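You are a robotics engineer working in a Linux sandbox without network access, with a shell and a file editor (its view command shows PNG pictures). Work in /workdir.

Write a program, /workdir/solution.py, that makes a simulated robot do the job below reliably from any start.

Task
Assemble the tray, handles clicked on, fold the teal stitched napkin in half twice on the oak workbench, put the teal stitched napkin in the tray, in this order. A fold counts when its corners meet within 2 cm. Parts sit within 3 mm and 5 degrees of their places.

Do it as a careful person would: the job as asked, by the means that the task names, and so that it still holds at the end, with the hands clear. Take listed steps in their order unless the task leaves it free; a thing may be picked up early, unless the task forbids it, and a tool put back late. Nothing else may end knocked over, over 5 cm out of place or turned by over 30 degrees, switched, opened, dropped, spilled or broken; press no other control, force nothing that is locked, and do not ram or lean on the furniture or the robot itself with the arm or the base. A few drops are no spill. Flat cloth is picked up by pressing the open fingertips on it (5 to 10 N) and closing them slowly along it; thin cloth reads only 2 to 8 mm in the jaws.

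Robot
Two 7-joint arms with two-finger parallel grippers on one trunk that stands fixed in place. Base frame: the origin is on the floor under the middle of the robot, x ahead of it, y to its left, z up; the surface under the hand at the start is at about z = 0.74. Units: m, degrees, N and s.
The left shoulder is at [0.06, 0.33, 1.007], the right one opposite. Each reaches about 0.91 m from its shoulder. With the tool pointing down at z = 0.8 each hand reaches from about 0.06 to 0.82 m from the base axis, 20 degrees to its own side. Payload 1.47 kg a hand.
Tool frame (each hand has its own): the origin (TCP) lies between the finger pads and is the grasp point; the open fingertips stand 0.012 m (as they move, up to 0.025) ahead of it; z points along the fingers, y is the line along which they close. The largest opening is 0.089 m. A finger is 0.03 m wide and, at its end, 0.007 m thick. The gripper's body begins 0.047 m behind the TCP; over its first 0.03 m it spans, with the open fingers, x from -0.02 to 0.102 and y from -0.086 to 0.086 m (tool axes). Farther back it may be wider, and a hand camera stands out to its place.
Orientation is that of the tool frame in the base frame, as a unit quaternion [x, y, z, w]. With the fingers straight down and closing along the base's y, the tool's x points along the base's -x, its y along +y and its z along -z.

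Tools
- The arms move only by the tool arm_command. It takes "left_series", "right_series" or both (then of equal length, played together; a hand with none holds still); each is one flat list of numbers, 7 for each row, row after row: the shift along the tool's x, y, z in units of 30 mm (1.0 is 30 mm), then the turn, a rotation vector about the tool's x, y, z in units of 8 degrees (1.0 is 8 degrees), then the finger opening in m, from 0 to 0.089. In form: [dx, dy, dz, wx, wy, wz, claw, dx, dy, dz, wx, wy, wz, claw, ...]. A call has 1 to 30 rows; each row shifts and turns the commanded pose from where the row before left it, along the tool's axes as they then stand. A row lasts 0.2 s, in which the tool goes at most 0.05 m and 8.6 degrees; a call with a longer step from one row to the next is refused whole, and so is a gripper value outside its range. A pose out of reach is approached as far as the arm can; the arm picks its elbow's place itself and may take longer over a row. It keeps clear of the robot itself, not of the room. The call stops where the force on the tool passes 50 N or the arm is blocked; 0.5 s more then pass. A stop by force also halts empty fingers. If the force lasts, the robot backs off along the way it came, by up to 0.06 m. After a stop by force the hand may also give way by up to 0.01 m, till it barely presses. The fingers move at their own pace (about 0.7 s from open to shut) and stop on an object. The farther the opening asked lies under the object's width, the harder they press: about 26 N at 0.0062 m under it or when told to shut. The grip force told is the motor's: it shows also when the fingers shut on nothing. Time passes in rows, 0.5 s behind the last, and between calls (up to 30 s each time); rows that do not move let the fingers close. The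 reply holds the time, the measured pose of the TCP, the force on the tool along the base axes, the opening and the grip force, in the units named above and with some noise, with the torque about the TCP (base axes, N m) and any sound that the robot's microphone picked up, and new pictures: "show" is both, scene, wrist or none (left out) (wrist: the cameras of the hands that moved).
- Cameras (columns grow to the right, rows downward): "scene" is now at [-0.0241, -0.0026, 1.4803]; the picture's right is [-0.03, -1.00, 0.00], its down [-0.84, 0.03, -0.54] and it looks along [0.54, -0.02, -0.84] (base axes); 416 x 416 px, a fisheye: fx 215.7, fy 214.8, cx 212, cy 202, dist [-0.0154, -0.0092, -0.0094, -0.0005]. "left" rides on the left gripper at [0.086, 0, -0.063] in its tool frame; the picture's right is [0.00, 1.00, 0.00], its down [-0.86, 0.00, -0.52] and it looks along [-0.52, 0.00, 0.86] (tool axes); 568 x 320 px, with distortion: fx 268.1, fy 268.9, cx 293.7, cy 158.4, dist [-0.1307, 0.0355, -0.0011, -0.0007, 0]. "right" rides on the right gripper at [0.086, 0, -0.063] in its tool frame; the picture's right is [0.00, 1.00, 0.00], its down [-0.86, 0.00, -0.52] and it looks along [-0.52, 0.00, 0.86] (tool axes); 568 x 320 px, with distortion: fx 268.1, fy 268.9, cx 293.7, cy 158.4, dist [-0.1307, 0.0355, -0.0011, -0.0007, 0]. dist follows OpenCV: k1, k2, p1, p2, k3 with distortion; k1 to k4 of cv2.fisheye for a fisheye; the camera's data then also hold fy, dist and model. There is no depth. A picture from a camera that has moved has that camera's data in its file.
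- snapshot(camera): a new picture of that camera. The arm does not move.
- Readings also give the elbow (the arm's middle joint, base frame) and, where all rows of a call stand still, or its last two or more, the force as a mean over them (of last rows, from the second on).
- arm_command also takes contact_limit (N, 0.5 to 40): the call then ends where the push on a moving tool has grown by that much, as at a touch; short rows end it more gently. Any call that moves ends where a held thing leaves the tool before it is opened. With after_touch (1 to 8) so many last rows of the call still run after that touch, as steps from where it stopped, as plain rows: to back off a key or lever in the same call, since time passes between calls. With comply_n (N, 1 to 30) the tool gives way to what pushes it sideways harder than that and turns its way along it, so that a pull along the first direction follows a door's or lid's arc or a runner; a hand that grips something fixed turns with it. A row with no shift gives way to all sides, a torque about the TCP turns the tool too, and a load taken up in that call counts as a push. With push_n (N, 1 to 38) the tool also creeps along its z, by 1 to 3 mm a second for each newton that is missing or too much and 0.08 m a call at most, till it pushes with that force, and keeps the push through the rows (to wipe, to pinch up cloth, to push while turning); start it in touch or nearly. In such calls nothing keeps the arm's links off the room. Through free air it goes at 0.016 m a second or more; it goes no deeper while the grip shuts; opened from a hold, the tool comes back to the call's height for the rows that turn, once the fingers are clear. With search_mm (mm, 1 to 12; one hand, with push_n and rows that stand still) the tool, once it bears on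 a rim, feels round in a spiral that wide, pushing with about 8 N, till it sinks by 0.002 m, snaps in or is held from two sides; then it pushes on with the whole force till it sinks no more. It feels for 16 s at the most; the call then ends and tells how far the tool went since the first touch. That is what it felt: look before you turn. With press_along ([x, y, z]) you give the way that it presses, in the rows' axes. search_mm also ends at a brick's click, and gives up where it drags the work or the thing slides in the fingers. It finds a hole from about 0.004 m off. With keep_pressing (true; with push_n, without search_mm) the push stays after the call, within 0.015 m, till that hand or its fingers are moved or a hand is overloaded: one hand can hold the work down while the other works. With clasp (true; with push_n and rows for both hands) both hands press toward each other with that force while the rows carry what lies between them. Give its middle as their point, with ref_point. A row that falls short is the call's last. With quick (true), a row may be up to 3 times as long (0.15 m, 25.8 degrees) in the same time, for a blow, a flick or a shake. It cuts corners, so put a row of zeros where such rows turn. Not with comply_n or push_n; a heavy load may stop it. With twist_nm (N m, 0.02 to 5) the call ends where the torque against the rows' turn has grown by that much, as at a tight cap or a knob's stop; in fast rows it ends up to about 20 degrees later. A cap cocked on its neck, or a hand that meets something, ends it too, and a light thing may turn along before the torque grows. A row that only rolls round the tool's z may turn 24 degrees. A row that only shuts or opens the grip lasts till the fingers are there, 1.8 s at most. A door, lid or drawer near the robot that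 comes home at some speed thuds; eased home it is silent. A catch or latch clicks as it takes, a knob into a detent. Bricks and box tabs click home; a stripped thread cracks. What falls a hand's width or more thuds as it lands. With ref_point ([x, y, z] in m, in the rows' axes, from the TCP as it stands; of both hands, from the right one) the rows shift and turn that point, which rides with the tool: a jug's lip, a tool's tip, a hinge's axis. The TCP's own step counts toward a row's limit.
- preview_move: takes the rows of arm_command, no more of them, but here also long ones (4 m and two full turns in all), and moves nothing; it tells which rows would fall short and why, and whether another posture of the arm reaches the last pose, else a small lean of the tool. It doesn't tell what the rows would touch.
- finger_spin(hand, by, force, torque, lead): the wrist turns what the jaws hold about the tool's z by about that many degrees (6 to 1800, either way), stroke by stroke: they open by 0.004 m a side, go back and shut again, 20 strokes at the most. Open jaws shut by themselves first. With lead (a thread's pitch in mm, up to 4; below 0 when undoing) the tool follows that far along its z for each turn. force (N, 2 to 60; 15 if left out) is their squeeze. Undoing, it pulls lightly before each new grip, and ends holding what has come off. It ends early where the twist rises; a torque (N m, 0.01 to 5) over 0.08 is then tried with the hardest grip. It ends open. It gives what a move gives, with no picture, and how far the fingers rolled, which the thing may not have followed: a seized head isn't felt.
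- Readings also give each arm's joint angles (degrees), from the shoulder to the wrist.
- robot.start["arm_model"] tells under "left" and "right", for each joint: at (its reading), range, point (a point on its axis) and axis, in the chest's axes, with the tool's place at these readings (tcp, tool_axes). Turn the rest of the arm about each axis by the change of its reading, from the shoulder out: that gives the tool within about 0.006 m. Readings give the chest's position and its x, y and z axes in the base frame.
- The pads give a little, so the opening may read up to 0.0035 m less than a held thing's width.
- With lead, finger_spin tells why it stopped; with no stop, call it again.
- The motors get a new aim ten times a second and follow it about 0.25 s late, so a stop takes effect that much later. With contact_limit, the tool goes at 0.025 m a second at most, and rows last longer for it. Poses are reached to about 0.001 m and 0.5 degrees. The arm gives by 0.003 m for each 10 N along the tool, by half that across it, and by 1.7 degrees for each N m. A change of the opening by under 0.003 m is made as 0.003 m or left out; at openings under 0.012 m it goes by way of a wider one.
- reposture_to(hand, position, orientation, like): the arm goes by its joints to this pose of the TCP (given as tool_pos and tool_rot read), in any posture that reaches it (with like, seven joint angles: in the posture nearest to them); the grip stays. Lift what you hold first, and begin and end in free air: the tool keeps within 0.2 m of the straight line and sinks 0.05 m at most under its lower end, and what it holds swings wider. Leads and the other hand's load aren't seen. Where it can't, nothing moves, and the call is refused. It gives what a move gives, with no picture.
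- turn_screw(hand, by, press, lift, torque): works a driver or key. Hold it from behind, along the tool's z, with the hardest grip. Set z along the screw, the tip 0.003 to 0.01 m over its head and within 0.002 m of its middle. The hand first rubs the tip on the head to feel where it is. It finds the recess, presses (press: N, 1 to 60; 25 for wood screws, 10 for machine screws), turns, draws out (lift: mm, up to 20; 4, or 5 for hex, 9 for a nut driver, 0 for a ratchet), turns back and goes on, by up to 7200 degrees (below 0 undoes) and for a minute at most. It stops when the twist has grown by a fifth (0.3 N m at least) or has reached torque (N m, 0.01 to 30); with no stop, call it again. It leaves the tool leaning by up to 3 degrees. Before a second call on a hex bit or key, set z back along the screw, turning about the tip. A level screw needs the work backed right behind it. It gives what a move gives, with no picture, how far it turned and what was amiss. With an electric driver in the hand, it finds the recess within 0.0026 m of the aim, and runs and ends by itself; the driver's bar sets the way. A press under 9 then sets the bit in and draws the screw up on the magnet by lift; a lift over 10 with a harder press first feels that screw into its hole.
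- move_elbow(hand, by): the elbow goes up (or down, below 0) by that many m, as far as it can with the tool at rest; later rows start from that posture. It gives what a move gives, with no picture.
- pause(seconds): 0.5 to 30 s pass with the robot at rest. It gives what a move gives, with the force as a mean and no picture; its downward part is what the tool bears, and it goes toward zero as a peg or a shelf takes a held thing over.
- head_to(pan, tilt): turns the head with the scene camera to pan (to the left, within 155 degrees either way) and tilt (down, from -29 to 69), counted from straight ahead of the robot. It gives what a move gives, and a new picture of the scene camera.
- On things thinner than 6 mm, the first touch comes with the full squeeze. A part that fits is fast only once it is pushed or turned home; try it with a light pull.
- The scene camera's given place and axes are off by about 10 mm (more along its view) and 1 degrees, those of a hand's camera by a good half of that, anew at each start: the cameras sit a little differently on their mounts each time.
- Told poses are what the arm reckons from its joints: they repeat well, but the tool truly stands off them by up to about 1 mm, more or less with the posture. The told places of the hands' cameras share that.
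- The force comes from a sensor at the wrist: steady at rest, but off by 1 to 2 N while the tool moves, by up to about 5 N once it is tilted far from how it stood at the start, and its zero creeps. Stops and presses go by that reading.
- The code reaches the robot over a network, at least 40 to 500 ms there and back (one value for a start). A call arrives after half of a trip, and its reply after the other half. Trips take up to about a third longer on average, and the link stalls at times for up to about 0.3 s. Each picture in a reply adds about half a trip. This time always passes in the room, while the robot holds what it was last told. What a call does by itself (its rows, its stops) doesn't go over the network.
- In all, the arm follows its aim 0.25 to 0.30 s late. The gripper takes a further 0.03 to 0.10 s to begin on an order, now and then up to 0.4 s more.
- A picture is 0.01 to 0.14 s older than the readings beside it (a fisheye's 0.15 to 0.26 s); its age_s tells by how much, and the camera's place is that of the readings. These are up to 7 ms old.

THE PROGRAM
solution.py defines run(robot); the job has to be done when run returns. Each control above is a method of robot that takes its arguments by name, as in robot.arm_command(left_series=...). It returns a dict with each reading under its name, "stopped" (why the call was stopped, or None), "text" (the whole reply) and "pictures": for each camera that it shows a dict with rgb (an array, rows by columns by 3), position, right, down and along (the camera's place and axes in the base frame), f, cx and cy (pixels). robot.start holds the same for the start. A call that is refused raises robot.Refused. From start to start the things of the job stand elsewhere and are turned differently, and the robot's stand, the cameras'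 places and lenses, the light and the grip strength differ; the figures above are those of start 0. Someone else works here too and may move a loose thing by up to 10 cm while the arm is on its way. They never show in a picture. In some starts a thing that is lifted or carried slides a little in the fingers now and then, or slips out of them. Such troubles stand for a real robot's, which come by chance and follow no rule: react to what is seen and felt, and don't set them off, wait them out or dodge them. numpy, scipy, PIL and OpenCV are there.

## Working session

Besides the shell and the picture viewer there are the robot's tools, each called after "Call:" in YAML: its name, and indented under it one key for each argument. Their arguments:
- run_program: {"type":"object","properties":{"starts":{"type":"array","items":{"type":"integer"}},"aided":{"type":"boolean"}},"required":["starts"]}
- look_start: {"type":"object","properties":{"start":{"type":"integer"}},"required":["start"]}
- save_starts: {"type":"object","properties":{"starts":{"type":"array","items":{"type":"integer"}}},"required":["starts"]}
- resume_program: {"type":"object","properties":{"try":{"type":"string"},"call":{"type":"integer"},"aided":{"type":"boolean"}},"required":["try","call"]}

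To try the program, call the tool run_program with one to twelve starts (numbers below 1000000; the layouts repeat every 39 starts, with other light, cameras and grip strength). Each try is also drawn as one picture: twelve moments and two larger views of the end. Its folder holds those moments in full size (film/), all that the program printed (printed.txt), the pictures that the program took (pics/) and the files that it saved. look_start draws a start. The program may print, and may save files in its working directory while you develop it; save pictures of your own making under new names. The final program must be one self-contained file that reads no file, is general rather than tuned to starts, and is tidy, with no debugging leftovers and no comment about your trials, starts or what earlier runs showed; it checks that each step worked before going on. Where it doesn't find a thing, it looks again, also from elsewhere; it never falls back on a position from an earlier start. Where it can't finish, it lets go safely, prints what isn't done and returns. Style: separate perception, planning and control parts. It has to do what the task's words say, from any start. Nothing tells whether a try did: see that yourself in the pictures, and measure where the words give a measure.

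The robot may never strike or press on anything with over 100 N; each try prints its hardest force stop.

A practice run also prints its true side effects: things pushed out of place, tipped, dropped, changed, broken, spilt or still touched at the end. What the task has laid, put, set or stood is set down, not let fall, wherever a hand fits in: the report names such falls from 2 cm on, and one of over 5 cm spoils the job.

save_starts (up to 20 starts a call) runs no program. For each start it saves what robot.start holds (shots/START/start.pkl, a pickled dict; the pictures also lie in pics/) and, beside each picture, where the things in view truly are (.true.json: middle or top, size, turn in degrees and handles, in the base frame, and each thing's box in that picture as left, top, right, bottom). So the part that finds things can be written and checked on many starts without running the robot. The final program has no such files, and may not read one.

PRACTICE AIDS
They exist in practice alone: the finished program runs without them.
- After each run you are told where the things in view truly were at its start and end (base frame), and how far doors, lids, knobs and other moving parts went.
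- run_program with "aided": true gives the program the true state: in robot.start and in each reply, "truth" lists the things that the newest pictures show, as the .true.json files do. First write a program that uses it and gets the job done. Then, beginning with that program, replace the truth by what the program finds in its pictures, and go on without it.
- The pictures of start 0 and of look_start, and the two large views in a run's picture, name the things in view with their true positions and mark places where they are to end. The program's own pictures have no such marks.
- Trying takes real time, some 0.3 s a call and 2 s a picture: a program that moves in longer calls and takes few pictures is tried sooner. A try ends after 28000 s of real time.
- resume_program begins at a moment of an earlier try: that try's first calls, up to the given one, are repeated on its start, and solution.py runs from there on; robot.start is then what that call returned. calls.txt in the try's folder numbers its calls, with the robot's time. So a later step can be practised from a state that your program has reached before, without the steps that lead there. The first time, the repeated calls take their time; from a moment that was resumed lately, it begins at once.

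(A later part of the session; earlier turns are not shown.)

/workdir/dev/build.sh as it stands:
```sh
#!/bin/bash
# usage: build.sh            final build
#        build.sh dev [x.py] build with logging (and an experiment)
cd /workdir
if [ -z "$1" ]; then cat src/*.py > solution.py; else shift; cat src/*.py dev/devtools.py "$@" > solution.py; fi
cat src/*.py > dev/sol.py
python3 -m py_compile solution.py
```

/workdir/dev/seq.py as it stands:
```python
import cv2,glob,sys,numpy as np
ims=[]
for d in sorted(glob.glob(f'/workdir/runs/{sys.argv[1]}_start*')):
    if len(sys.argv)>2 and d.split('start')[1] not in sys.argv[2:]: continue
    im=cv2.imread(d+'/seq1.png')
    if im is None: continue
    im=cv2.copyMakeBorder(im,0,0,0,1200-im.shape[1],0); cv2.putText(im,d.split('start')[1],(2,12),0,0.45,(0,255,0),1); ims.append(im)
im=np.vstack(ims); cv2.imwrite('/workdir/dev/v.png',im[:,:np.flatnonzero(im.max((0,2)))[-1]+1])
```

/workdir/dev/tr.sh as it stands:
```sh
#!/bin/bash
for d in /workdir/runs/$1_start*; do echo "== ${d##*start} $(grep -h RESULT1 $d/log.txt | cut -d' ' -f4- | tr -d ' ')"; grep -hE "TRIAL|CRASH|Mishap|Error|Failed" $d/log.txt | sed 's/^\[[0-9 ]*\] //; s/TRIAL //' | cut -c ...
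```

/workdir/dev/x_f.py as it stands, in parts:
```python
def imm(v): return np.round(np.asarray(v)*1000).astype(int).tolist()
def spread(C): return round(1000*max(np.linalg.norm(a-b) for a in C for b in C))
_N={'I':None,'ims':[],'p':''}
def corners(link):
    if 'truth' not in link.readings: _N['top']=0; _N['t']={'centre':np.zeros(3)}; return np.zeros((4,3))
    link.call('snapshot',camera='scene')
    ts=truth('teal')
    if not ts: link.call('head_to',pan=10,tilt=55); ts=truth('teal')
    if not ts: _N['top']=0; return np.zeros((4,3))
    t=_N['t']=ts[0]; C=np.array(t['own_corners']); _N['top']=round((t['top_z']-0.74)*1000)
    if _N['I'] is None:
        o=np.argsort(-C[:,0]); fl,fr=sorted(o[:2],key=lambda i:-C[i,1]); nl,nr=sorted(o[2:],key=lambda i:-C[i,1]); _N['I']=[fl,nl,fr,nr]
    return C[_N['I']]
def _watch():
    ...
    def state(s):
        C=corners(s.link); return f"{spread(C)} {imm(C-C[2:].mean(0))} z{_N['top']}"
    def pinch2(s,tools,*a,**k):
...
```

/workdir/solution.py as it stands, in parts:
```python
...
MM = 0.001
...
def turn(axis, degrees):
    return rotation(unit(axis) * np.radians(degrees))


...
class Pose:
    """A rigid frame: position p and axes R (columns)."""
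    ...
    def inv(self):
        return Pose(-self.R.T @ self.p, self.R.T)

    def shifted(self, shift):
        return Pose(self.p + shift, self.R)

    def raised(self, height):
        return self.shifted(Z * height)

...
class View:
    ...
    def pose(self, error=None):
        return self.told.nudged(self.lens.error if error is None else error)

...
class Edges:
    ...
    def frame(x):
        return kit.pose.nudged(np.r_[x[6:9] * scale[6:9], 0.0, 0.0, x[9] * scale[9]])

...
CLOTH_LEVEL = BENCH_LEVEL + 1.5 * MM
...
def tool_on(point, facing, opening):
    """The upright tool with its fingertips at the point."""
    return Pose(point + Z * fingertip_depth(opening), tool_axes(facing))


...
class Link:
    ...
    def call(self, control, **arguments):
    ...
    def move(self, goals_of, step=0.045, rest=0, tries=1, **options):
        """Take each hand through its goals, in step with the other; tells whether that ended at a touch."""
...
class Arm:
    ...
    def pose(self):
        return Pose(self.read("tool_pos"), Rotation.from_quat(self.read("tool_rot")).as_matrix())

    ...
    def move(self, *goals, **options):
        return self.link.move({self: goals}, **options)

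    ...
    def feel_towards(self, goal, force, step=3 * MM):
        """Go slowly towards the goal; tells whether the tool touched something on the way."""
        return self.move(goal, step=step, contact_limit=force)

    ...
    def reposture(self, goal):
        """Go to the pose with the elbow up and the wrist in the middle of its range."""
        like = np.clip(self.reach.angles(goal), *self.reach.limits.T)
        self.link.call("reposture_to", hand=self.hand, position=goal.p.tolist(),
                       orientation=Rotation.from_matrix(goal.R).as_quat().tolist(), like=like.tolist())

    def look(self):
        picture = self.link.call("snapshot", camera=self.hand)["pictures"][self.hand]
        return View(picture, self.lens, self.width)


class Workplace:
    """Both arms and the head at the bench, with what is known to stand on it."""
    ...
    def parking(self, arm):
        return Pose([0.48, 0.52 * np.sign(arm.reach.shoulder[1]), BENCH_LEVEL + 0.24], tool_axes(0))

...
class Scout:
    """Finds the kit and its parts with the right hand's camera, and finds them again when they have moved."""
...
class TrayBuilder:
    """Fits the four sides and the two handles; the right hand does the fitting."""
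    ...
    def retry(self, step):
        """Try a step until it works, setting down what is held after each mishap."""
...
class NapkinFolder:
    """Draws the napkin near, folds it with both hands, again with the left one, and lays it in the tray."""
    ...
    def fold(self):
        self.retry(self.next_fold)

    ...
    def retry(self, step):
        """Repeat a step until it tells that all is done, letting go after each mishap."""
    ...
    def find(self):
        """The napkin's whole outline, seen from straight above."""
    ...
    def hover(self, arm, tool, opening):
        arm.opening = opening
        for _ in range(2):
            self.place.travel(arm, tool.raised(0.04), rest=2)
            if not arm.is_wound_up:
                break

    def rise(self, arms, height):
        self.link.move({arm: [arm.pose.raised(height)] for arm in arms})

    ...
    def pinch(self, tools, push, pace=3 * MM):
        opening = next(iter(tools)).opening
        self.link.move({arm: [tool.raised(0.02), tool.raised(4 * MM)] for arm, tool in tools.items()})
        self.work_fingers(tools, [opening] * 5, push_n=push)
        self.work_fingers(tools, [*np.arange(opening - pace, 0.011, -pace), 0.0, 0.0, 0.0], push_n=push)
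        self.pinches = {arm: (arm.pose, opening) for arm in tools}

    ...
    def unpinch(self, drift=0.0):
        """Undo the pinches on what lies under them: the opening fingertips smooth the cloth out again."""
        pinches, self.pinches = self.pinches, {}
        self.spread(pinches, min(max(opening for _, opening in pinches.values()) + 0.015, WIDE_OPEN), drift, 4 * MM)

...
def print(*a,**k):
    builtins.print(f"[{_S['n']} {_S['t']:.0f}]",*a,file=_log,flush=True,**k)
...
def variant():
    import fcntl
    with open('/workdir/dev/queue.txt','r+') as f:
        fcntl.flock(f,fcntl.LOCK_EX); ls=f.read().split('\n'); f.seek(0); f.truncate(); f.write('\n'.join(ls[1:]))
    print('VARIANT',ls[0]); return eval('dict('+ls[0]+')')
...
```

```bash
cd /workdir; cat > dev/x_c.py <<'E'
NapkinFolder.END_PINCHES=[(o,f,s+1*MM) for o,f,s in NapkinFolder.END_PINCHES]
def experiment(robot):
    v=dict(x=-34,y=-4,back=10,n=4,op=89,f=6,ang=0,side=0); v.update(variant()); op=v['op']*MM
    place=Workplace(robot); scout=Scout(place); tray,N=TrayBuilder(place,scout),NapkinFolder(place,scout)
    for arm in (place.left,place.right): arm.reposture(place.parking(arm))
    tray.retry(scout.find_kit); tray.retry(scout.calibrate_left)
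    N.fold(); arm=place.left
    def state():
        C=corners(N.link); return f"{spread(C)} {imm(C-C[2:].mean(0))} z{_N['top']}".replace(' ','')
    goal=Pose([0.40,N.layout.open.p[1]+0.0,CLOTH_LEVEL]); sq=N.find(); print('TRIAL',[v[k] for k in('x','y','ang','op','f','back','side')],state()); area=sq.area
    for k in range(v['n']):
        take=tool_on(sq.frame([v['x']*MM,v['y']*MM,2.5*MM]),sq.frame.yaw+v['ang'],op); give=goal@sq.frame.inv()@take
        N.hover(arm,take,op); N.pinch({arm:take},v['f'],4*MM)
        w=arm.width; give=give.raised(arm.pose.p[2]-take.p[2]); ahead=give.shifted(turn(Z,v['ang'])@[v['back']*MM,v['side']*MM,0])
        arm.move(arm.pose.raised(0.145),give.shifted([0.1,0,0.145]),ahead.raised(0.145),step=0.02,rest=3); w2=arm.width
        if k==0:
            a=place.right; at=arm.pose.p-Z*0.04
            try:
                cv2.imwrite('side.png',N.link.call('snapshot',camera='scene')['pictures']['scene']['rgb'][...,::-1])
            except Exception as e: print('E',e)
        arm.move(ahead.raised(0.06),step=0.012)
        arm.feel_towards(give.raised(5*MM),5,5*MM)
        N.unpinch(); N.rise([arm],0.06)
        s=state(); N.last_seen=goal.p; sq=N.find()
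        print('TRIAL',f"w{w*1000:.1f} {s} d{imm(sq.frame.p-goal.p)[:2]} a{sq.area/area:.2f} {imm(sq.size)}".replace(', ',','))
        if sq.area<0.75*area: break
E
for i in 1 2 3 4; do echo "x=0,y=0,ang=45,back=0,n=3"; echo "x=-10,y=-10,ang=45,back=5,n=3"; echo "x=-19,y=-19,ang=45,back=10,n=3"; done > dev/queue.txt; dev/build.sh dev dev/x_f.py dev/x_c.py; python3 -m py_compile solution.py
```

```text
(no output)
```

Call:
run_program:
  starts: [1001,1003,1004,1007,1008,1009,1012,1013,1021,1027,1030,1033]
  aided: true

```text
start 1001: the program ran to its end; ended at 334 s after 135 calls; force stops 0; side effects: none; picture: runs/071_start1001/film.png
truly, at the start (base frame, m): notched tray side middle [0.688, -0.12, 0.767], turned 0.0 degrees; plain tray side middle [0.688, -0.166, 0.763], turned 0.0 degrees; notched tray side middle [0.688, -0.212, 0.767], turned 0.0 degrees; plain tray side middle [0.688, -0.258, 0.763], turned 0.0 degrees; brass handle middle [0.76, -0.419, 0.744], turned 0.0 degrees; brass handle middle [0.618, -0.29, 0.75], turned -179.0 degrees; teal stitched napkin middle [0.702, 0.335, 0.741], its own corners [[0.848, 0.231, 0.741], [0.809, 0.472, 0.742], [0.565, 0.435, 0.741], [0.603, 0.194, 0.743]], 100% lying open; oak workbench top [0.698, -0.29, 0.74], turned -90.0 degrees; tray top [0.688, 0.025, 0.754], turned -90.0 degrees; napkin tray middle [0.688, 0.025, 0.75], turned -90.0 degrees
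truly, at the end (base frame, m): notched tray side middle [0.688, -0.12, 0.767], turned 0.0 degrees; plain tray side middle [0.688, -0.166, 0.763], turned 0.0 degrees; notched tray side middle [0.688, -0.212, 0.767], turned 0.0 degrees; plain tray side middle [0.688, -0.258, 0.763], turned 0.0 degrees; teal stitched napkin middle [0.398, 0.282, 0.752], its own corners [[0.338, 0.224, 0.742], [0.342, 0.238, 0.757], [0.342, 0.233, 0.746], [0.342, 0.229, 0.743]], 21% lying open; oak workbench top [0.698, -0.29, 0.74], turned -90.0 degrees; tray top [0.688, 0.025, 0.754], turned -90.0 degrees

start 1003: the program ran to its end; ended at 281 s after 135 calls; force stops 0; side effects: none; picture: runs/071_start1003/film.png
truly, at the start (base frame, m): notched tray side middle [0.688, -0.22, 0.767], turned 0.0 degrees; plain tray side middle [0.688, -0.266, 0.763], turned 0.0 degrees; notched tray side middle [0.688, -0.312, 0.767], turned 0.0 degrees; plain tray side middle [0.688, -0.358, 0.763], turned 0.0 degrees; brass handle middle [0.774, -0.397, 0.75], turned 38.0 degrees; brass handle middle [0.612, -0.443, 0.75], turned -71.0 degrees; teal stitched napkin middle [0.705, 0.242, 0.741], its own corners [[0.85, 0.137, 0.741], [0.813, 0.378, 0.742], [0.568, 0.343, 0.741], [0.606, 0.101, 0.743]], 100% lying open; oak workbench top [0.698, -0.39, 0.74], turned -90.0 degrees; tray top [0.688, -0.075, 0.754], turned -90.0 degrees; tray parts board middle [0.688, -0.21, 0.751], turned -90.0 degrees; napkin tray middle [0.688, -0.075, 0.75], turned -90.0 degrees
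truly, at the end (base frame, m): notched tray side middle [0.688, -0.22, 0.767], turned 0.0 degrees; plain tray side middle [0.688, -0.266, 0.763], turned 0.0 degrees; notched tray side middle [0.688, -0.312, 0.767], turned 0.0 degrees; plain tray side middle [0.688, -0.358, 0.763], turned 0.0 degrees; teal stitched napkin middle [0.397, 0.186, 0.75], its own corners [[0.362, 0.116, 0.741], [0.359, 0.123, 0.743], [0.362, 0.113, 0.742], [0.363, 0.119, 0.742]], 21% lying open; oak workbench top [0.698, -0.39, 0.74], turned -90.0 degrees; tray top [0.688, -0.075, 0.754], turned -90.0 degrees; tray parts board middle [0.688, -0.21, 0.751], turned -90.0 degrees

start 1004: the program ran to its end; ended at 318 s after 139 calls; force stops 0; side effects: none; picture: runs/071_start1004/film.png
truly, at the start (base frame, m): notched tray side middle [0.688, -0.22, 0.767], turned 0.0 degrees; plain tray side middle [0.688, -0.266, 0.763], turned 0.0 degrees; notched tray side middle [0.688, -0.312, 0.767], turned 0.0 degrees; plain tray side middle [0.688, -0.358, 0.763], turned 0.0 degrees; brass handle middle [0.711, -0.244, 0.75], turned -4.0 degrees; brass handle middle [0.662, -0.448, 0.75], turned -177.0 degrees; teal stitched napkin middle [0.642, 0.268, 0.741], its own corners [[0.789, 0.165, 0.741], [0.748, 0.406, 0.742], [0.504, 0.367, 0.741], [0.545, 0.126, 0.743]], 100% lying open; oak workbench top [0.698, -0.39, 0.74], turned -90.0 degrees; tray top [0.688, -0.075, 0.754], turned -90.0 degrees
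truly, at the end (base frame, m): notched tray side middle [0.688, -0.22, 0.767], turned 0.0 degrees; plain tray side middle [0.688, -0.266, 0.763], turned 0.0 degrees; notched tray side middle [0.688, -0.312, 0.767], turned 0.0 degrees; plain tray side middle [0.688, -0.358, 0.763], turned 0.0 degrees; teal stitched napkin middle [0.398, 0.187, 0.75], its own corners [[0.362, 0.124, 0.741], [0.35, 0.125, 0.741], [0.36, 0.111, 0.741], [0.365, 0.125, 0.745]], 22% lying open; oak workbench top [0.698, -0.39, 0.74], turned -90.0 degrees; tray top [0.688, -0.075, 0.754], turned -90.0 degrees; tray parts board middle [0.688, -0.21, 0.751], turned -90.0 degrees

start 1007: the program ran to its end; ended at 308 s after 139 calls; force stops 0; side effects: none; picture: runs/071_start1007/film.png
truly, at the start (base frame, m): notched tray side middle [0.638, -0.12, 0.767], turned 0.0 degrees; plain tray side middle [0.638, -0.166, 0.763], turned 0.0 degrees; notched tray side middle [0.638, -0.212, 0.767], turned 0.0 degrees; plain tray side middle [0.638, -0.258, 0.763], turned 0.0 degrees; brass handle middle [0.678, -0.37, 0.748], turned -46.0 degrees; brass handle middle [0.52, -0.302, 0.748], turned -77.0 degrees; teal stitched napkin middle [0.581, 0.319, 0.741], its own corners [[0.732, 0.224, 0.741], [0.68, 0.462, 0.742], [0.438, 0.412, 0.741], [0.491, 0.173, 0.743]], 100% lying open; oak workbench top [0.648, -0.29, 0.74], turned -90.0 degrees; tray top [0.638, 0.025, 0.754], turned -90.0 degrees; tray parts board middle [0.638, -0.11, 0.751], turned -90.0 degrees; napkin tray middle [0.638, 0.025, 0.75], turned -90.0 degrees
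truly, at the end (base frame, m): notched tray side middle [0.638, -0.12, 0.767], turned 0.0 degrees; plain tray side middle [0.638, -0.166, 0.763], turned 0.0 degrees; notched tray side middle [0.638, -0.212, 0.767], turned 0.0 degrees; plain tray side middle [0.638, -0.258, 0.763], turned 0.0 degrees; brass handle middle [0.52, -0.302, 0.748], turned -77.0 degrees; teal stitched napkin middle [0.395, 0.282, 0.75], its own corners [[0.346, 0.225, 0.741], [0.35, 0.219, 0.751], [0.352, 0.213, 0.742], [0.361, 0.219, 0.741]], 22% lying open; oak workbench top [0.648, -0.29, 0.74], turned -90.0 degrees; tray top [0.638, 0.025, 0.754], turned -90.0 degrees; napkin tray middle [0.638, 0.025, 0.75], turned -90.0 degrees

start 1008: the program ran to its end; ended at 343 s after 136 calls; force stops 0; side effects: none; picture: runs/071_start1008/film.png
truly, at the start (base frame, m): notched tray side middle [0.638, -0.17, 0.767], turned 0.0 degrees; plain tray side middle [0.638, -0.216, 0.763], turned 0.0 degrees; notched tray side middle [0.638, -0.262, 0.767], turned 0.0 degrees; plain tray side middle [0.638, -0.308, 0.763], turned 0.0 degrees; brass handle middle [0.688, -0.238, 0.764], turned -4.0 degrees; brass handle middle [0.567, -0.393, 0.75], turned -41.0 degrees; teal stitched napkin middle [0.648, 0.294, 0.741], its own corners [[0.814, 0.228, 0.741], [0.718, 0.453, 0.742], [0.49, 0.358, 0.741], [0.587, 0.134, 0.743]], 100% lying open; oak workbench top [0.648, -0.34, 0.74], turned -90.0 degrees; tray top [0.638, -0.025, 0.754], turned -90.0 degrees; tray parts board middle [0.638, -0.16, 0.751], turned -90.0 degrees; napkin tray middle [0.638, -0.025, 0.75], turned -90.0 degrees
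truly, at the end (base frame, m): notched tray side middle [0.638, -0.17, 0.767], turned 0.0 degrees; plain tray side middle [0.638, -0.216, 0.763], turned 0.0 degrees; notched tray side middle [0.638, -0.262, 0.767], turned 0.0 degrees; plain tray side middle [0.638, -0.308, 0.763], turned 0.0 degrees; brass handle middle [0.567, -0.393, 0.75], turned -41.0 degrees; teal stitched napkin middle [0.396, 0.233, 0.75], its own corners [[0.36, 0.163, 0.741], [0.347, 0.175, 0.75], [0.354, 0.163, 0.746], [0.366, 0.164, 0.744]], 21% lying open; oak workbench top [0.648, -0.34, 0.74], turned -90.0 degrees; tray top [0.638, -0.025, 0.754], turned -90.0 degrees; napkin tray middle [0.638, -0.025, 0.75], turned -90.0 degrees

start 1009: the program ran to its end; ended at 250 s after 128 calls; force stops 0; side effects: none; picture: runs/071_start1009/film.png
truly, at the start (base frame, m): notched tray side middle [0.588, -0.17, 0.767], turned 0.0 degrees; plain tray side middle [0.588, -0.216, 0.763], turned 0.0 degrees; notched tray side middle [0.588, -0.262, 0.767], turned 0.0 degrees; plain tray side middle [0.588, -0.308, 0.763], turned 0.0 degrees; brass handle middle [0.648, -0.483, 0.744], turned 136.0 degrees; brass handle middle [0.53, -0.418, 0.748], turned 174.0 degrees; teal stitched napkin middle [0.615, 0.316, 0.741], its own corners [[0.74, 0.188, 0.741], [0.745, 0.432, 0.742], [0.498, 0.439, 0.741], [0.493, 0.195, 0.743]], 100% lying open; oak workbench top [0.598, -0.34, 0.74], turned -90.0 degrees; tray top [0.588, -0.025, 0.754], turned -90.0 degrees; tray parts board middle [0.588, -0.16, 0.751], turned -90.0 degrees; napkin tray middle [0.588, -0.025, 0.75], turned -90.0 degrees
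truly, at the end (base frame, m): notched tray side middle [0.588, -0.17, 0.767], turned 0.0 degrees; plain tray side middle [0.588, -0.216, 0.763], turned 0.0 degrees; notched tray side middle [0.588, -0.262, 0.767], turned 0.0 degrees; plain tray side middle [0.588, -0.308, 0.763], turned 0.0 degrees; brass handle middle [0.53, -0.418, 0.748], turned 174.0 degrees; teal stitched napkin middle [0.395, 0.234, 0.75], its own corners [[0.357, 0.164, 0.743], [0.351, 0.169, 0.758], [0.357, 0.157, 0.752], [0.357, 0.166, 0.753]], 21% lying open; oak workbench top [0.598, -0.34, 0.74], turned -90.0 degrees; tray top [0.588, -0.025, 0.754], turned -90.0 degrees; napkin tray middle [0.588, -0.025, 0.75], turned -90.0 degrees; tray parts board middle [0.588, -0.16, 0.751], turned -90.0 degrees

start 1012: the program ran to its end; ended at 288 s after 138 calls; force stops 0; side effects: none; picture: runs/071_start1012/film.png
truly, at the start (base frame, m): notched tray side middle [0.588, -0.17, 0.767], turned 0.0 degrees; plain tray side middle [0.588, -0.216, 0.763], turned 0.0 degrees; notched tray side middle [0.588, -0.262, 0.767], turned 0.0 degrees; plain tray side middle [0.588, -0.308, 0.763], turned 0.0 degrees; brass handle middle [0.648, -0.419, 0.748], turned 168.0 degrees; brass handle middle [0.578, -0.427, 0.747], turned -51.0 degrees; teal stitched napkin middle [0.633, 0.295, 0.741], its own corners [[0.772, 0.182, 0.741], [0.748, 0.425, 0.742], [0.502, 0.403, 0.741], [0.526, 0.16, 0.743]], 100% lying open; oak workbench top [0.598, -0.34, 0.74], turned -90.0 degrees; tray top [0.588, -0.025, 0.754], turned -90.0 degrees; tray parts board middle [0.588, -0.16, 0.751], turned -90.0 degrees; napkin tray middle [0.588, -0.025, 0.75], turned -90.0 degrees
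truly, at the end (base frame, m): notched tray side middle [0.588, -0.17, 0.767], turned 0.0 degrees; plain tray side middle [0.588, -0.216, 0.763], turned 0.0 degrees; notched tray side middle [0.588, -0.262, 0.767], turned 0.0 degrees; plain tray side middle [0.588, -0.308, 0.763], turned 0.0 degrees; brass handle middle [0.578, -0.427, 0.747], turned -51.0 degrees; teal stitched napkin middle [0.4, 0.235, 0.753], its own corners [[0.354, 0.171, 0.741], [0.344, 0.183, 0.754], [0.348, 0.178, 0.741], [0.351, 0.181, 0.742]], 20% lying open; oak workbench top [0.598, -0.34, 0.74], turned -90.0 degrees; tray top [0.588, -0.025, 0.754], turned -90.0 degrees; napkin tray middle [0.588, -0.025, 0.75], turned -90.0 degrees; tray parts board middle [0.588, -0.16, 0.751], turned -90.0 degrees

start 1013: the program ran to its end; ended at 413 s after 162 calls; force stops 0; side effects: none; picture: runs/071_start1013/film.png
truly, at the start (base frame, m): notched tray side middle [0.588, -0.22, 0.767], turned 0.0 degrees; plain tray side middle [0.588, -0.266, 0.763], turned 0.0 degrees; notched tray side middle [0.588, -0.312, 0.767], turned 0.0 degrees; plain tray side middle [0.588, -0.358, 0.763], turned 0.0 degrees; brass handle middle [0.684, -0.529, 0.744], turned 111.0 degrees; brass handle middle [0.485, -0.404, 0.75], turned 67.0 degrees; teal stitched napkin middle [0.637, 0.259, 0.741], its own corners [[0.779, 0.15, 0.741], [0.749, 0.393, 0.742], [0.503, 0.364, 0.741], [0.534, 0.122, 0.743]], 100% lying open; oak workbench top [0.598, -0.39, 0.74], turned -90.0 degrees; tray top [0.588, -0.075, 0.754], turned -90.0 degrees; napkin tray middle [0.588, -0.075, 0.75], turned -90.0 degrees
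truly, at the end (base frame, m): notched tray side middle [0.588, -0.22, 0.767], turned 0.0 degrees; plain tray side middle [0.588, -0.266, 0.763], turned 0.0 degrees; notched tray side middle [0.588, -0.312, 0.767], turned 0.0 degrees; plain tray side middle [0.588, -0.358, 0.763], turned 0.0 degrees; brass handle middle [0.485, -0.404, 0.75], turned 67.0 degrees; teal stitched napkin middle [0.399, 0.182, 0.747], its own corners [[0.35, 0.118, 0.741], [0.34, 0.125, 0.742], [0.348, 0.116, 0.741], [0.355, 0.121, 0.742]], 24% lying open; oak workbench top [0.598, -0.39, 0.74], turned -90.0 degrees; tray top [0.588, -0.075, 0.754], turned -90.0 degrees; napkin tray middle [0.588, -0.075, 0.75], turned -90.0 degrees; tray parts board middle [0.588, -0.21, 0.751], turned -90.0 degrees

start 1021: the program ran to its end; ended at 310 s after 137 calls; force stops 0; side effects: none; picture: runs/071_start1021/film.png
truly, at the start (base frame, m): notched tray side middle [0.588, -0.22, 0.767], turned 0.0 degrees; plain tray side middle [0.588, -0.266, 0.763], turned 0.0 degrees; notched tray side middle [0.588, -0.312, 0.767], turned 0.0 degrees; plain tray side middle [0.588, -0.358, 0.763], turned 0.0 degrees; brass handle middle [0.609, -0.177, 0.757], turned -108.0 degrees; brass handle middle [0.479, -0.405, 0.75], turned -11.0 degrees; teal stitched napkin middle [0.559, 0.209, 0.741], its own corners [[0.667, 0.066, 0.741], [0.703, 0.308, 0.742], [0.459, 0.346, 0.741], [0.424, 0.104, 0.743]], 100% lying open; oak workbench top [0.598, -0.39, 0.74], turned -90.0 degrees; tray top [0.588, -0.075, 0.754], turned -90.0 degrees; napkin tray middle [0.588, -0.075, 0.75], turned -90.0 degrees
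truly, at the end (base frame, m): notched tray side middle [0.588, -0.22, 0.767], turned 0.0 degrees; plain tray side middle [0.588, -0.266, 0.763], turned 0.0 degrees; notched tray side middle [0.588, -0.312, 0.767], turned 0.0 degrees; plain tray side middle [0.588, -0.358, 0.763], turned 0.0 degrees; brass handle middle [0.479, -0.405, 0.75], turned -11.0 degrees; teal stitched napkin middle [0.404, 0.178, 0.748], its own corners [[0.349, 0.117, 0.741], [0.344, 0.128, 0.749], [0.346, 0.12, 0.742], [0.353, 0.121, 0.743]], 24% lying open; oak workbench top [0.598, -0.39, 0.74], turned -90.0 degrees; tray top [0.588, -0.075, 0.754], turned -90.0 degrees; napkin tray middle [0.588, -0.075, 0.75], turned -90.0 degrees; tray parts board middle [0.588, -0.21, 0.751], turned -90.0 degrees

start 1027: the program ran to its end; ended at 271 s after 127 calls; force stops 0; side effects: nt napkin is still touched; picture: runs/071_start1027/film.png
truly, at the start (base frame, m): notched tray side middle [0.588, -0.22, 0.767], turned 0.0 degrees; plain tray side middle [0.588, -0.266, 0.763], turned 0.0 degrees; notched tray side middle [0.588, -0.312, 0.767], turned 0.0 degrees; plain tray side middle [0.588, -0.358, 0.763], turned 0.0 degrees; brass handle middle [0.758, -0.283, 0.744], turned -58.0 degrees; brass handle middle [0.502, -0.395, 0.75], turned -167.0 degrees; teal stitched napkin middle [0.577, 0.235, 0.741], its own corners [[0.739, 0.159, 0.741], [0.658, 0.389, 0.742], [0.424, 0.31, 0.741], [0.505, 0.079, 0.743]], 100% lying open; oak workbench top [0.598, -0.39, 0.74], turned -90.0 degrees; tray top [0.588, -0.075, 0.754], turned -90.0 degrees; tray parts board middle [0.588, -0.21, 0.751], turned -90.0 degrees; napkin tray middle [0.588, -0.075,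 0.75], turned -90.0 degrees
truly, at the end (base frame, m): notched tray side middle [0.588, -0.22, 0.767], turned 0.0 degrees; plain tray side middle [0.588, -0.266, 0.763], turned 0.0 degrees; notched tray side middle [0.588, -0.312, 0.767], turned 0.0 degrees; plain tray side middle [0.588, -0.358, 0.763], turned 0.0 degrees; brass handle middle [0.502, -0.395, 0.75], turned -167.0 degrees; teal stitched napkin middle [0.404, 0.177, 0.748], its own corners [[0.364, 0.11, 0.741], [0.351, 0.125, 0.756], [0.358, 0.109, 0.744], [0.352, 0.118, 0.751]], 24% lying open; oak workbench top [0.598, -0.39, 0.74], turned -90.0 degrees; tray top [0.588, -0.075, 0.754], turned -90.0 degrees; napkin tray middle [0.588, -0.075, 0.75], turned -90.0 degrees; tray parts board middle [0.588, -0.21, 0.751], turned -90.0 degrees

start 1030: the program ran to its end; ended at 363 s after 150 calls; force stops 0; side effects: none; picture: runs/071_start1030/film.png
truly, at the start (base frame, m): notched tray side middle [0.688, -0.27, 0.767], turned 0.0 degrees; plain tray side middle [0.688, -0.316, 0.763], turned 0.0 degrees; notched tray side middle [0.688, -0.362, 0.767], turned 0.0 degrees; plain tray side middle [0.688, -0.408, 0.763], turned 0.0 degrees; brass handle middle [0.762, -0.494, 0.75], turned -5.0 degrees; brass handle middle [0.584, -0.502, 0.75], turned -127.0 degrees; teal stitched napkin middle [0.745, 0.173, 0.741], its own corners [[0.827, 0.014, 0.741], [0.903, 0.246, 0.742], [0.669, 0.325, 0.741], [0.593, 0.093, 0.743]], 100% lying open; oak workbench top [0.698, -0.44, 0.74], turned -90.0 degrees; tray top [0.688, -0.125, 0.754], turned -90.0 degrees; napkin tray middle [0.688, -0.125, 0.75], turned -90.0 degrees
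truly, at the end (base frame, m): notched tray side middle [0.688, -0.27, 0.767], turned 0.0 degrees; plain tray side middle [0.688, -0.316, 0.763], turned 0.0 degrees; notched tray side middle [0.688, -0.362, 0.767], turned 0.0 degrees; plain tray side middle [0.688, -0.408, 0.763], turned 0.0 degrees; brass handle middle [0.584, -0.502, 0.75], turned -127.0 degrees; teal stitched napkin middle [0.398, 0.137, 0.75], its own corners [[0.362, 0.074, 0.741], [0.342, 0.081, 0.765], [0.345, 0.069, 0.763], [0.369, 0.077, 0.745]], 23% lying open; oak workbench top [0.698, -0.44, 0.74], turned -90.0 degrees; tray top [0.688, -0.125, 0.754], turned -90.0 degrees; tray parts board middle [0.688, -0.26, 0.751], turned -90.0 degrees

start 1033: the program ran to its end; ended at 337 s after 140 calls; force stops 0; side effects: none; picture: runs/071_start1033/film.png
truly, at the start (base frame, m): notched tray side middle [0.588, -0.17, 0.767], turned 0.0 degrees; plain tray side middle [0.588, -0.216, 0.763], turned 0.0 degrees; notched tray side middle [0.588, -0.262, 0.767], turned 0.0 degrees; plain tray side middle [0.588, -0.308, 0.763], turned 0.0 degrees; brass handle middle [0.742, -0.368, 0.744], turned -120.0 degrees; brass handle middle [0.47, -0.368, 0.749], turned -149.0 degrees; teal stitched napkin middle [0.633, 0.275, 0.741], its own corners [[0.797, 0.204, 0.741], [0.709, 0.431, 0.742], [0.478, 0.345, 0.741], [0.566, 0.117, 0.743]], 100% lying open; oak workbench top [0.598, -0.34, 0.74], turned -90.0 degrees; tray top [0.588, -0.025, 0.754], turned -90.0 degrees; napkin tray middle [0.588, -0.025, 0.75], turned -90.0 degrees; tray parts board middle [0.588, -0.16, 0.751], turned -90.0 degrees
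truly, at the end (base frame, m): notched tray side middle [0.588, -0.17, 0.767], turned 0.0 degrees; plain tray side middle [0.588, -0.216, 0.763], turned 0.0 degrees; notched tray side middle [0.588, -0.262, 0.767], turned 0.0 degrees; plain tray side middle [0.588, -0.308, 0.763], turned 0.0 degrees; brass handle middle [0.47, -0.368, 0.749], turned -149.0 degrees; teal stitched napkin middle [0.399, 0.231, 0.749], its own corners [[0.364, 0.165, 0.742], [0.353, 0.171, 0.749], [0.359, 0.162, 0.743], [0.364, 0.166, 0.745]], 22% lying open; oak workbench top [0.598, -0.34, 0.74], turned -90.0 degrees; tray top [0.588, -0.025, 0.754], turned -90.0 degrees; napkin tray middle [0.588, -0.025, 0.75], turned -90.0 degrees; tray parts board middle [0.588, -0.16, 0.751], turned -90.0 degrees
```

```bash
cd /workdir; dev/tr.sh 071; python3 dev/seq.py 071
```

```text
== 1001 [[4,0],[-1,0]]w[2.8,3.2]
[0, 0, 45, 89, 6, 0, 0] 14[[2,11,4],[2,5,2],[3,-2,-1],[-3,2,2]]z15
w5.3 19[[1,16,2],[1,8,1],[2,-3,-1],[-3,3,1]]z17 d[4,-7] a0.95 [129,130]
w4.9 24[[0,15,12],[-1,11,4],[1,-5,-1],[-1,5,1]]z27 d[-1,7] a0.87 [138,119]
w4.9 21[[2,11,15],[2,7,4],[-2,-3,0],[2,3,1]]z32 d[3,4] a0.77 [133,118]
== 1003 [[4,1],[-1,1]]w[1.6,1.6]
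[0, 0, 45, 89, 6, 0, 0] 12[[5,2,4],[5,-6,0],[4,-3,-1],[-4,3,1]]z14
w5.1 10[[3,0,5],[3,-9,0],[-1,0,0],[1,0,0]]z21 d[0,1] a0.90 [129,128]
w4.3 14[[0,-1,10],[5,-7,-1],[-1,-1,-1],[1,1,0]]z29 d[5,-1] a0.85 [130,127]
w6.5 10[[-4,6,1],[-1,-4,0],[-1,-1,-1],[1,2,0]]z32 d[7,3] a0.75 [129,124]
== 1004 [[4,1],[-2,0]]w[1.5,2.0]
[-10, -10, 45, 89, 6, 5, 0] 16[[-12,0,4],[-9,-12,0],[3,-3,0],[-3,3,0]]z13
w5.3 14[[-11,0,4],[-7,-12,1],[-1,0,0],[1,0,1]]z17 d[1,-7] a0.94 [132,137]
w4.4 14[[-11,-2,-1],[-4,-13,-2],[-2,1,-2],[2,-1,2]]z22 d[4,1] a0.86 [130,134]
w4.8 17[[-14,1,-2],[-4,-13,-2],[-2,-1,-2],[2,1,2]]z31 d[8,2] a0.77 [131,129]
== 1007 [[3,1],[1,0]]w[1.6,2.1]
[-19, -19, 45, 89, 6, 10, 0] 11[[5,-3,3],[2,-8,0],[2,-2,-1],[-2,2,1]]z14
w5.3 16[[-2,2,10],[-3,-8,6],[1,1,-6],[-1,-1,6]]z24 d[5,-3] a0.89 [131,129]
w6.4 15[[-4,-1,11],[-2,-7,0],[-6,2,0],[6,-2,0]]z30 d[4,3] a0.80 [131,124]
w6.4 16[[-4,-3,10],[-2,-9,1],[-8,3,0],[8,-3,0]]z31 d[4,1] a0.79 [131,124]
== 1008 [[2,0],[0,-1]]w[3.2,3.2]
[-10, -10, 45, 89, 6, 5, 0] 25[[-12,17,3],[-8,4,2],[2,-3,-1],[-2,3,0]]z14
w4.4 16[[-6,13,4],[-3,2,1],[-3,0,-1],[3,0,2]]z21 d[6,-6] a0.88 [130,125]
w6.1 21[[-14,10,9],[-7,0,2],[-3,0,-2],[3,0,2]]z31 d[5,4] a0.78 [129,122]
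w6.8 23[[-16,11,8],[-9,-1,4],[-3,-1,-1],[3,1,2]]z31 d[3,1] a0.75 [129,122]
== 1009 [[4,1],[-1,0]]w[1.9,1.9]
[-19, -19, 45, 89, 6, 10, 0] 11[[3,-1,4],[3,-7,0],[3,-3,-1],[-3,3,1]]z15
w4.3 14[[-2,4,8],[-3,-6,0],[1,-3,-4],[-1,3,3]]z21 d[9,-7] a0.88 [131,126]
w5.3 17[[-6,4,10],[0,-8,4],[0,-1,-5],[0,1,5]]z32 d[6,-2] a0.73 [130,128]
== 1012 [[4,1],[-2,0]]w[1.6,3.2]
[0, 0, 45, 89, 6, 0, 0] 12[[-3,8,4],[-3,1,2],[2,-2,-1],[-2,3,1]]z14
w4.0 23[[-9,14,4],[-6,3,2],[4,-4,0],[-4,4,0]]z25 d[8,-8] a0.95 [129,130]
w4.0 23[[-6,12,9],[-5,4,1],[3,-7,-1],[-3,7,1]]z23 d[2,3] a0.90 [134,122]
w5.1 20[[-9,7,12],[-5,2,-1],[2,-5,-1],[-2,5,0]]z34 d[5,5] a0.77 [133,121]
== 1013 [[3,0],[-1,0]]w[1.6,3.6]
Mishap: a layer of the napkin stayed behind.
[0, 0, 45, 89, 6, 0, 0] 14[[-8,4,4],[1,-6,1],[0,-3,-1],[0,3,1]]z16
w4.0 15[[-10,6,1],[-1,-6,0],[-1,-2,-1],[1,2,0]]z21 d[4,-2] a0.95 [128,131]
w4.4 16[[-10,6,2],[-2,-4,0],[2,-5,0],[-2,5,0]]z20 d[0,1] a0.93 [125,131]
w4.4 16[[-12,6,0],[-5,-3,-1],[-3,-2,-1],[3,2,0]]z21 d[0,3] a0.89 [123,132]
== 1021 [[6,3],[-5,4]]w[1.9,1.6]
[-10, -10, 45, 89, 6, 5, 0] 7[[0,3,5],[-1,-3,2],[-1,0,-1],[1,0,1]]z14
w4.0 17[[-7,11,4],[-6,3,2],[2,-3,0],[-2,3,0]]z22 d[7,-6] a0.95 [127,128]
w4.8 18[[-6,9,5],[-6,2,-1],[3,-6,-1],[-4,6,0]]z18 d[3,-1] a0.93 [130,125]
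w4.8 14[[-7,9,7],[-5,1,0],[-2,-2,-1],[2,2,1]]z24 d[5,-2] a0.90 [127,126]
== 1027 [[4,0],[0,0]]w[1.4,2.9]
Mishap: a layer of the napkin stayed behind.
[-19, -19, 45, 89, 6, 10, 0] 21[[-4,10,4],[1,-8,-1],[7,-7,-1],[-7,6,1]]z14
w5.8 23[[-8,12,2],[2,-6,-1],[8,-5,-1],[-8,6,0]]z20 d[4,-3] a0.87 [130,129]
CRASH Traceback (most recent call last):
    raise Mishap(stopped)
<run_path>.Mishap: stopped in row 5 (left hand): the held thing left the tool; the commanded pose is now the measured one
== 1030 [[7,3],[-3,4]]w[1.9,1.6]
Mishap: a layer of the napkin stayed behind.
[-19, -19, 45, 89, 6, 10, 0] 13[[2,-2,8],[1,-11,-1],[2,-2,-1],[-2,2,1]]z14
w4.5 31[[-12,4,26],[-11,-7,18],[-2,1,-3],[2,-1,3]]z32 d[1,3] a0.83 [131,129]
w6.4 33[[-22,6,22],[-21,-5,18],[-2,-1,-3],[2,1,4]]z30 d[-2,-2] a0.84 [130,132]
w6.1 34[[-23,6,22],[-21,-6,20],[-4,-2,-2],[4,2,2]]z31 d[2,2] a0.82 [131,132]
== 1033 [[2,0],[0,0]]w[3.7,2.1]
[-10, -10, 45, 89, 6, 5, 0] 12[[-4,6,3],[-4,0,2],[3,-3,-1],[-3,3,1]]z14
w3.9 9[[-5,5,2],[-4,-2,0],[-1,-2,-1],[1,2,0]]z15 d[2,0] a0.96 [130,128]
w4.4 9[[-5,6,2],[-2,-3,0],[-2,-1,-1],[2,1,1]]z22 d[6,-4] a0.89 [128,128]
w4.4 14[[-11,6,5],[-5,-4,-1],[0,-1,-2],[0,1,1]]z29 d[6,1] a0.80 [126,124]
```

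View /workdir/dev/v.png

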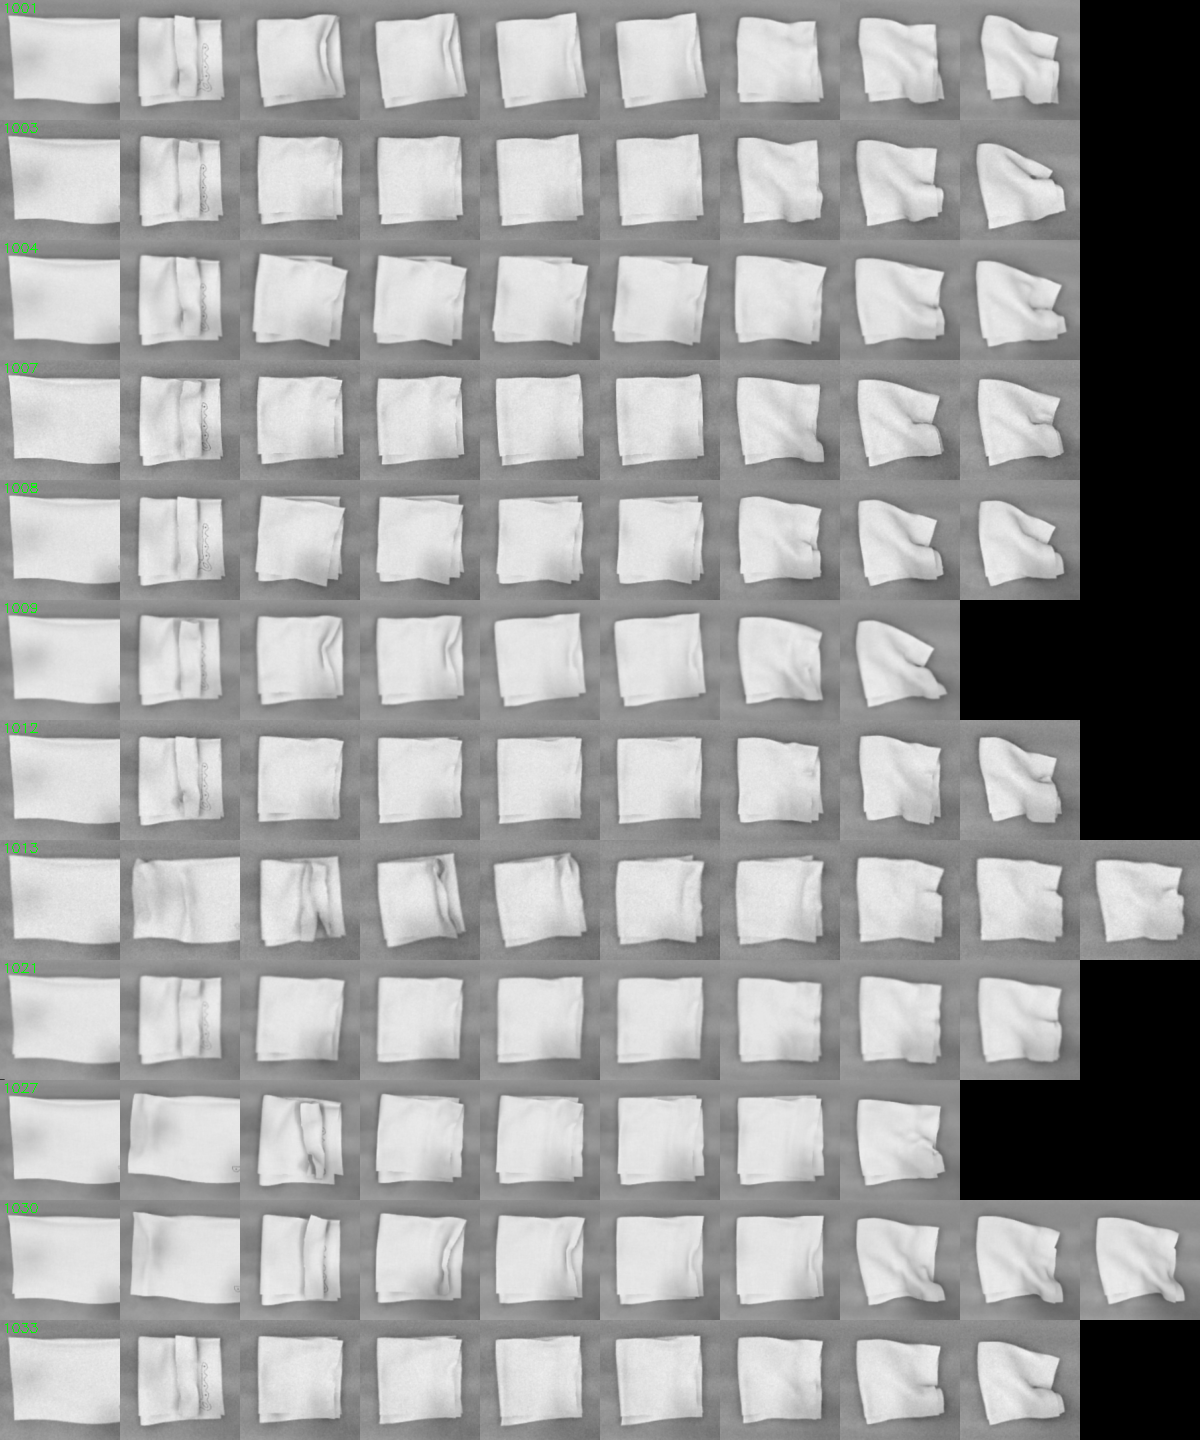

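```bash
cd /workdir; tail -32 runs/071_start1027/log.txt | cut -c1-220; tail -6 runs/071_start1027/calls.txt | cut -c1-300; cat src/35_cloth.py; grep -n "def gripper_outline" -B22 -A14 src/*.py | cut -d- -f3- | cut -c1-160
```

```text
[120 260]   . arm_c  l[381.0,157.3,841.7] F[0.2,0.0,-0.1] w88.9 J[-2,-9,31,149,7,39,68] 
[122 263]   . arm_c  l[349.8,177.6,947.4] F[1.0,1.2,-0.4] w88.9 J[14,-47,22,165,5,39,29] 
[123 263] O [404, 174] 3.8 [130, 129] 0.85
[123 263] TRIAL w5.8 23[[-8,12,2],[2,-6,-1],[8,-5,-1],[-8,6,0]]z20 d[4,-3] a0.87 [130,129]
[124 266]   . arm_c  l[385.9,154.7,795.9] F[0.2,0.1,-0.1] w88.9 J[-6,0,35,149,-1,30,78] 
[125 268]   . arm_c  l[387.3,152.8,760.5] F[0.2,0.2,0.3] w88.9 J[-5,9,32,149,-11,24,86] 
[126 269]   . arm_c {'push_n': 6} l[387.5,152.9,753.6] F[-0.7,0.9,7.4] w89.3 J[-4,10,30,149,-14,23,88] 
[127 271]   . arm_c {'push_n': 6} l[390.3,151.8,760.6] F[0.0,0.3,-0.3] w76.0 J[-5,9,31,149,-12,24,86] stopped in row 5 (left hand): the held thing left the tool; the commanded pose is now the 
[127 271] CRASH Traceback (most recent call last):
  File "solution.py", line 2482, in run
    try: (globals().get('experiment') or _run)(Recorder(robot))
         ~~~~~~~~~~~~~~~~~~~~~~~~~~~~~~~~~~~~~^^^^^^^^^^^^^^^^^
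  File "solution.py", line 2552, in experiment
    N.hover(arm,take,op); N.pinch({arm:take},v['f'],4*MM)
                          ~~~~~~~^^^^^^^^^^^^^^^^^^^^^^^^
  File "solution.py", line 2504, in pinch2
    pinch(s,tools,*a,**k); _N['p']=f"w {[mm(a.width) for a in tools]}"
    ~~~~~^^^^^^^^^^^^^^^^
  File "solution.py", line 2325, in pinch
    self.work_fingers(tools, [*np.arange(opening - pace, 0.011, -pace), 0.0, 0.0, 0.0], push_n=push)
    ~~~~~~~~~~~~~~~~~^^^^^^^^^^^^^^^^^^^^^^^^^^^^^^^^^^^^^^^^^^^^^^^^^^^^^^^^^^^^^^^^^^^^^^^^^^^^^^^
  File "solution.py", line 2520, in wf2
    wf(s,arms,ops,**k)
    ~~^^^^^^^^^^^^^^^^
  File "solution.py", line 2317, in work_fingers
    self.link.play({arm: [[0.0] * 6 + [float(opening)] for opening in openings] for arm in arms}, **options)
    ~~~~~~~~~~~~~~^^^^^^^^^^^^^^^^^^^^^^^^^^^^^^^^^^^^^^^^^^^^^^^^^^^^^^^^^^^^^^^^^^^^^^^^^^^^^^^^^^^^^^^^^^
  File "solution.py", line 1362, in play
    raise Mishap(stopped)
<run_path>.Mishap: stopped in row 5 (left hand): the held thing left the tool; the commanded pose is now the measured one

[127 271] END
122 263.2 s arm_command
123 263.3 s snapshot
124 266.5 s arm_command
125 267.6 s arm_command
126 269.3 s arm_command
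127 271.3 s arm_command


# ======================================================================================
# Perception: the napkin
# ======================================================================================
CLOTH_LEVEL = BENCH_LEVEL + 1.5 * MM


class Outline:
    """The napkin's rim as one view shows it, with the least rectangle round it (its x roughly ahead)."""

    def __init__(self, rim, is_edge):
        self.edge, self.is_whole = rim[is_edge], bool(is_edge.all())
        flat = rim[:, :2].astype(np.float32)
        centre, size, angle = cv2.minAreaRect(flat)
        quarters = round(angle / 90)
        self.frame = Pose([*centre, rim[0, 2]], turn(Z, angle - 90 * quarters))
        self.size = np.roll(size, quarters)
        self.area = cv2.contourArea(flat)

    def extent(self, ray, band=8 * MM):
        """How far the napkin reaches along the x axis of the frame `ray`."""
        points = ray.inv()(self.edge)
        along = points[(np.abs(points[:, 1]) < band) & (points[:, 0] > 0), 0]
        if len(along) < 4:
            raise Mishap("an edge of the napkin is not where it was")
        return np.median(along[along > along.max() - 4 * MM])

    def centred(self, ray):
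        """The frame shifted along its x axis to midway between two edges."""
        return ray @ Pose(X * (self.extent(ray) - self.extent(ray.reversed())) / 2)

    def centre_line(self):
        """For a napkin halved towards the robot: the frame along its middle, parallel to its corners, x to the left."""
        rays = [(self.frame @ Pose(Y * y)).reversed() for y in (-0.105, 0.105)]
        right, left = (ray(X * self.extent(ray)) for ray in rays)
        line = Pose((left + right) / 2, turn(Z, heading(left - right)))
        return self.centred(line @ Pose([0.0, -self.size[1] / 4, MM]))

    def is_shown_by(self, view):
        """Whether another view, as far as it sees the rim, shows the napkin just inside it and none just outside."""
        outward = unit((self.edge - self.frame.p) * [1, 1, 0]) * 0.012
        inner, outer = (points[view.sees(points)] for points in (self.edge - outward, self.edge + outward))
        return min(len(inner), len(outer)) > 10 and cloth_share(view, inner) > 0.7 and cloth_share(view, outer) < 0.3

    def covers(self, size, slack):
        """Whether it is a rectangle of about this size."""
        return bool(np.all(np.abs(self.size - size) < slack) and self.area > 0.8 * self.size.prod())


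def cloth_mask(view, shade=0.3):
    red, blue, light = view.colours()
    return (blue - red > 0.27) & (light > -shade)


def cloth_share(view, points):
    """How many of these points the napkin covers in the view."""
    return sample(cloth_mask(view, 0.6).astype(np.float32), view.project(points)).mean()


def find_outline(view, kit, level=CLOTH_LEVEL):
    """The outline of the broadest white patch in the view, or None."""
    board = view.silhouette(Box(kit.pose, *Kit.BOARD)) > view.silhouette(Box(kit.pose, *Kit.BASE))
    covered = grown(board, 2) | grown(sum(view.silhouette(box) for box in view.fingers), 4)
    white = (cloth_mask(view) & ~covered).astype(np.uint8)
    depth = cv2.distanceTransform(white, cv2.DIST_L2, 3)
    if depth.max() < 12:
        return None
    labels = cv2.connectedComponents(white)[1]
    patch = (labels == labels.flat[np.argmax(depth)]).astype(np.uint8)
    rim = cv2.findContours(patch, cv2.RETR_EXTERNAL, cv2.CHAIN_APPROX_NONE)[0][0][:, 0]
    return Outline(view.on_level(rim, level), view.inside(rim) & ~grown(covered, 1)[rim[:, 1], rim[:, 0]])


def bench_front(view, y):
    """How near to the robot the bench comes, at about this y."""
    red, blue, light = view.colours()
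    bare, points = view.from_above((np.hypot(red, blue) < 0.15) & (light > -0.5), np.array([0.35, y, BENCH_LEVEL]), 0.25, 4 * MM)
    rows = np.flatnonzero((bare[:, 40:-40] > 0.5).mean(1) > 0.5)
    if len(rows) < 5:
        raise Mishap("the bench's edge is not in sight")
    return points[rows[0], 0, 0]
WIDE_OPEN = 0.089
CAMERA_SEAT = Pose([0.086, 0.0, -0.063], np.array([[0, 1, 0], [-0.8549, 0, -0.5188], [-0.5188, 0, 0.8549]]).T)


def fingertip_depth(opening):
    """How far the fingertips stand ahead of the TCP: they swing forward as they close."""
    return np.sqrt(0.055 ** 2 - (opening / 2 - 0.009) ** 2) - 0.030


def finger_boxes(tool, opening):
    tip, inner = fingertip_depth(opening) / MM, opening / 2 / MM
    steps = [(15, 7, tip, tip - 7.5), (15, 12.5, tip - 7.5, tip - 40), (17, 25, tip - 40, tip - 57), (19, 38, tip - 57, -47)]
    return [Box(tool, (-half, side * inner, front), (half, side * (inner + thickness), back))
            for half, thickness, front, back in steps for side in (-1, 1)]


def body_boxes(tool):
    return [Box(tool, (-20, -86, -47), (20, 86, -77)), Box(tool, (20, -50, -47), (106, 50, -90)),
            Box(tool, (-48, -60, -77), (55, 60, -270))]


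@functools.lru_cache(maxsize=64)
src/10_kit.py:29:def gripper_outline(opening):
    """Points on the gripper's surface, in the tool frame."""
    return np.concatenate([box.skin(5 * MM) for box in finger_boxes(Pose(), opening)]
                          + [box.skin(20 * MM) for box in body_boxes(Pose())])


class Part:
    """A side or a handle. Its frame: the middle of its lower edge, x along it, z up."""

    SHAPES = {
        "plain side": [((-98, -3, 0), (98, 3, 34))],
        "notched side": [((-98, -3, 0), (98, 3, 34)), ((22.5, -3, 34), (46, 3, 42)), ((-46, -3, 34), (-22.5, 3, 42))],
        "handle": [((-22, -5, 0), (22, 5, 14)), ((14.5, -2.5, 14), (19.5, 2.5, 33)),
                   ((-19.5, -2.5, 14), (-14.5, 2.5, 33)), ((-17, -2.5, 30.5), (17, 2.5, 35.5))]}
```

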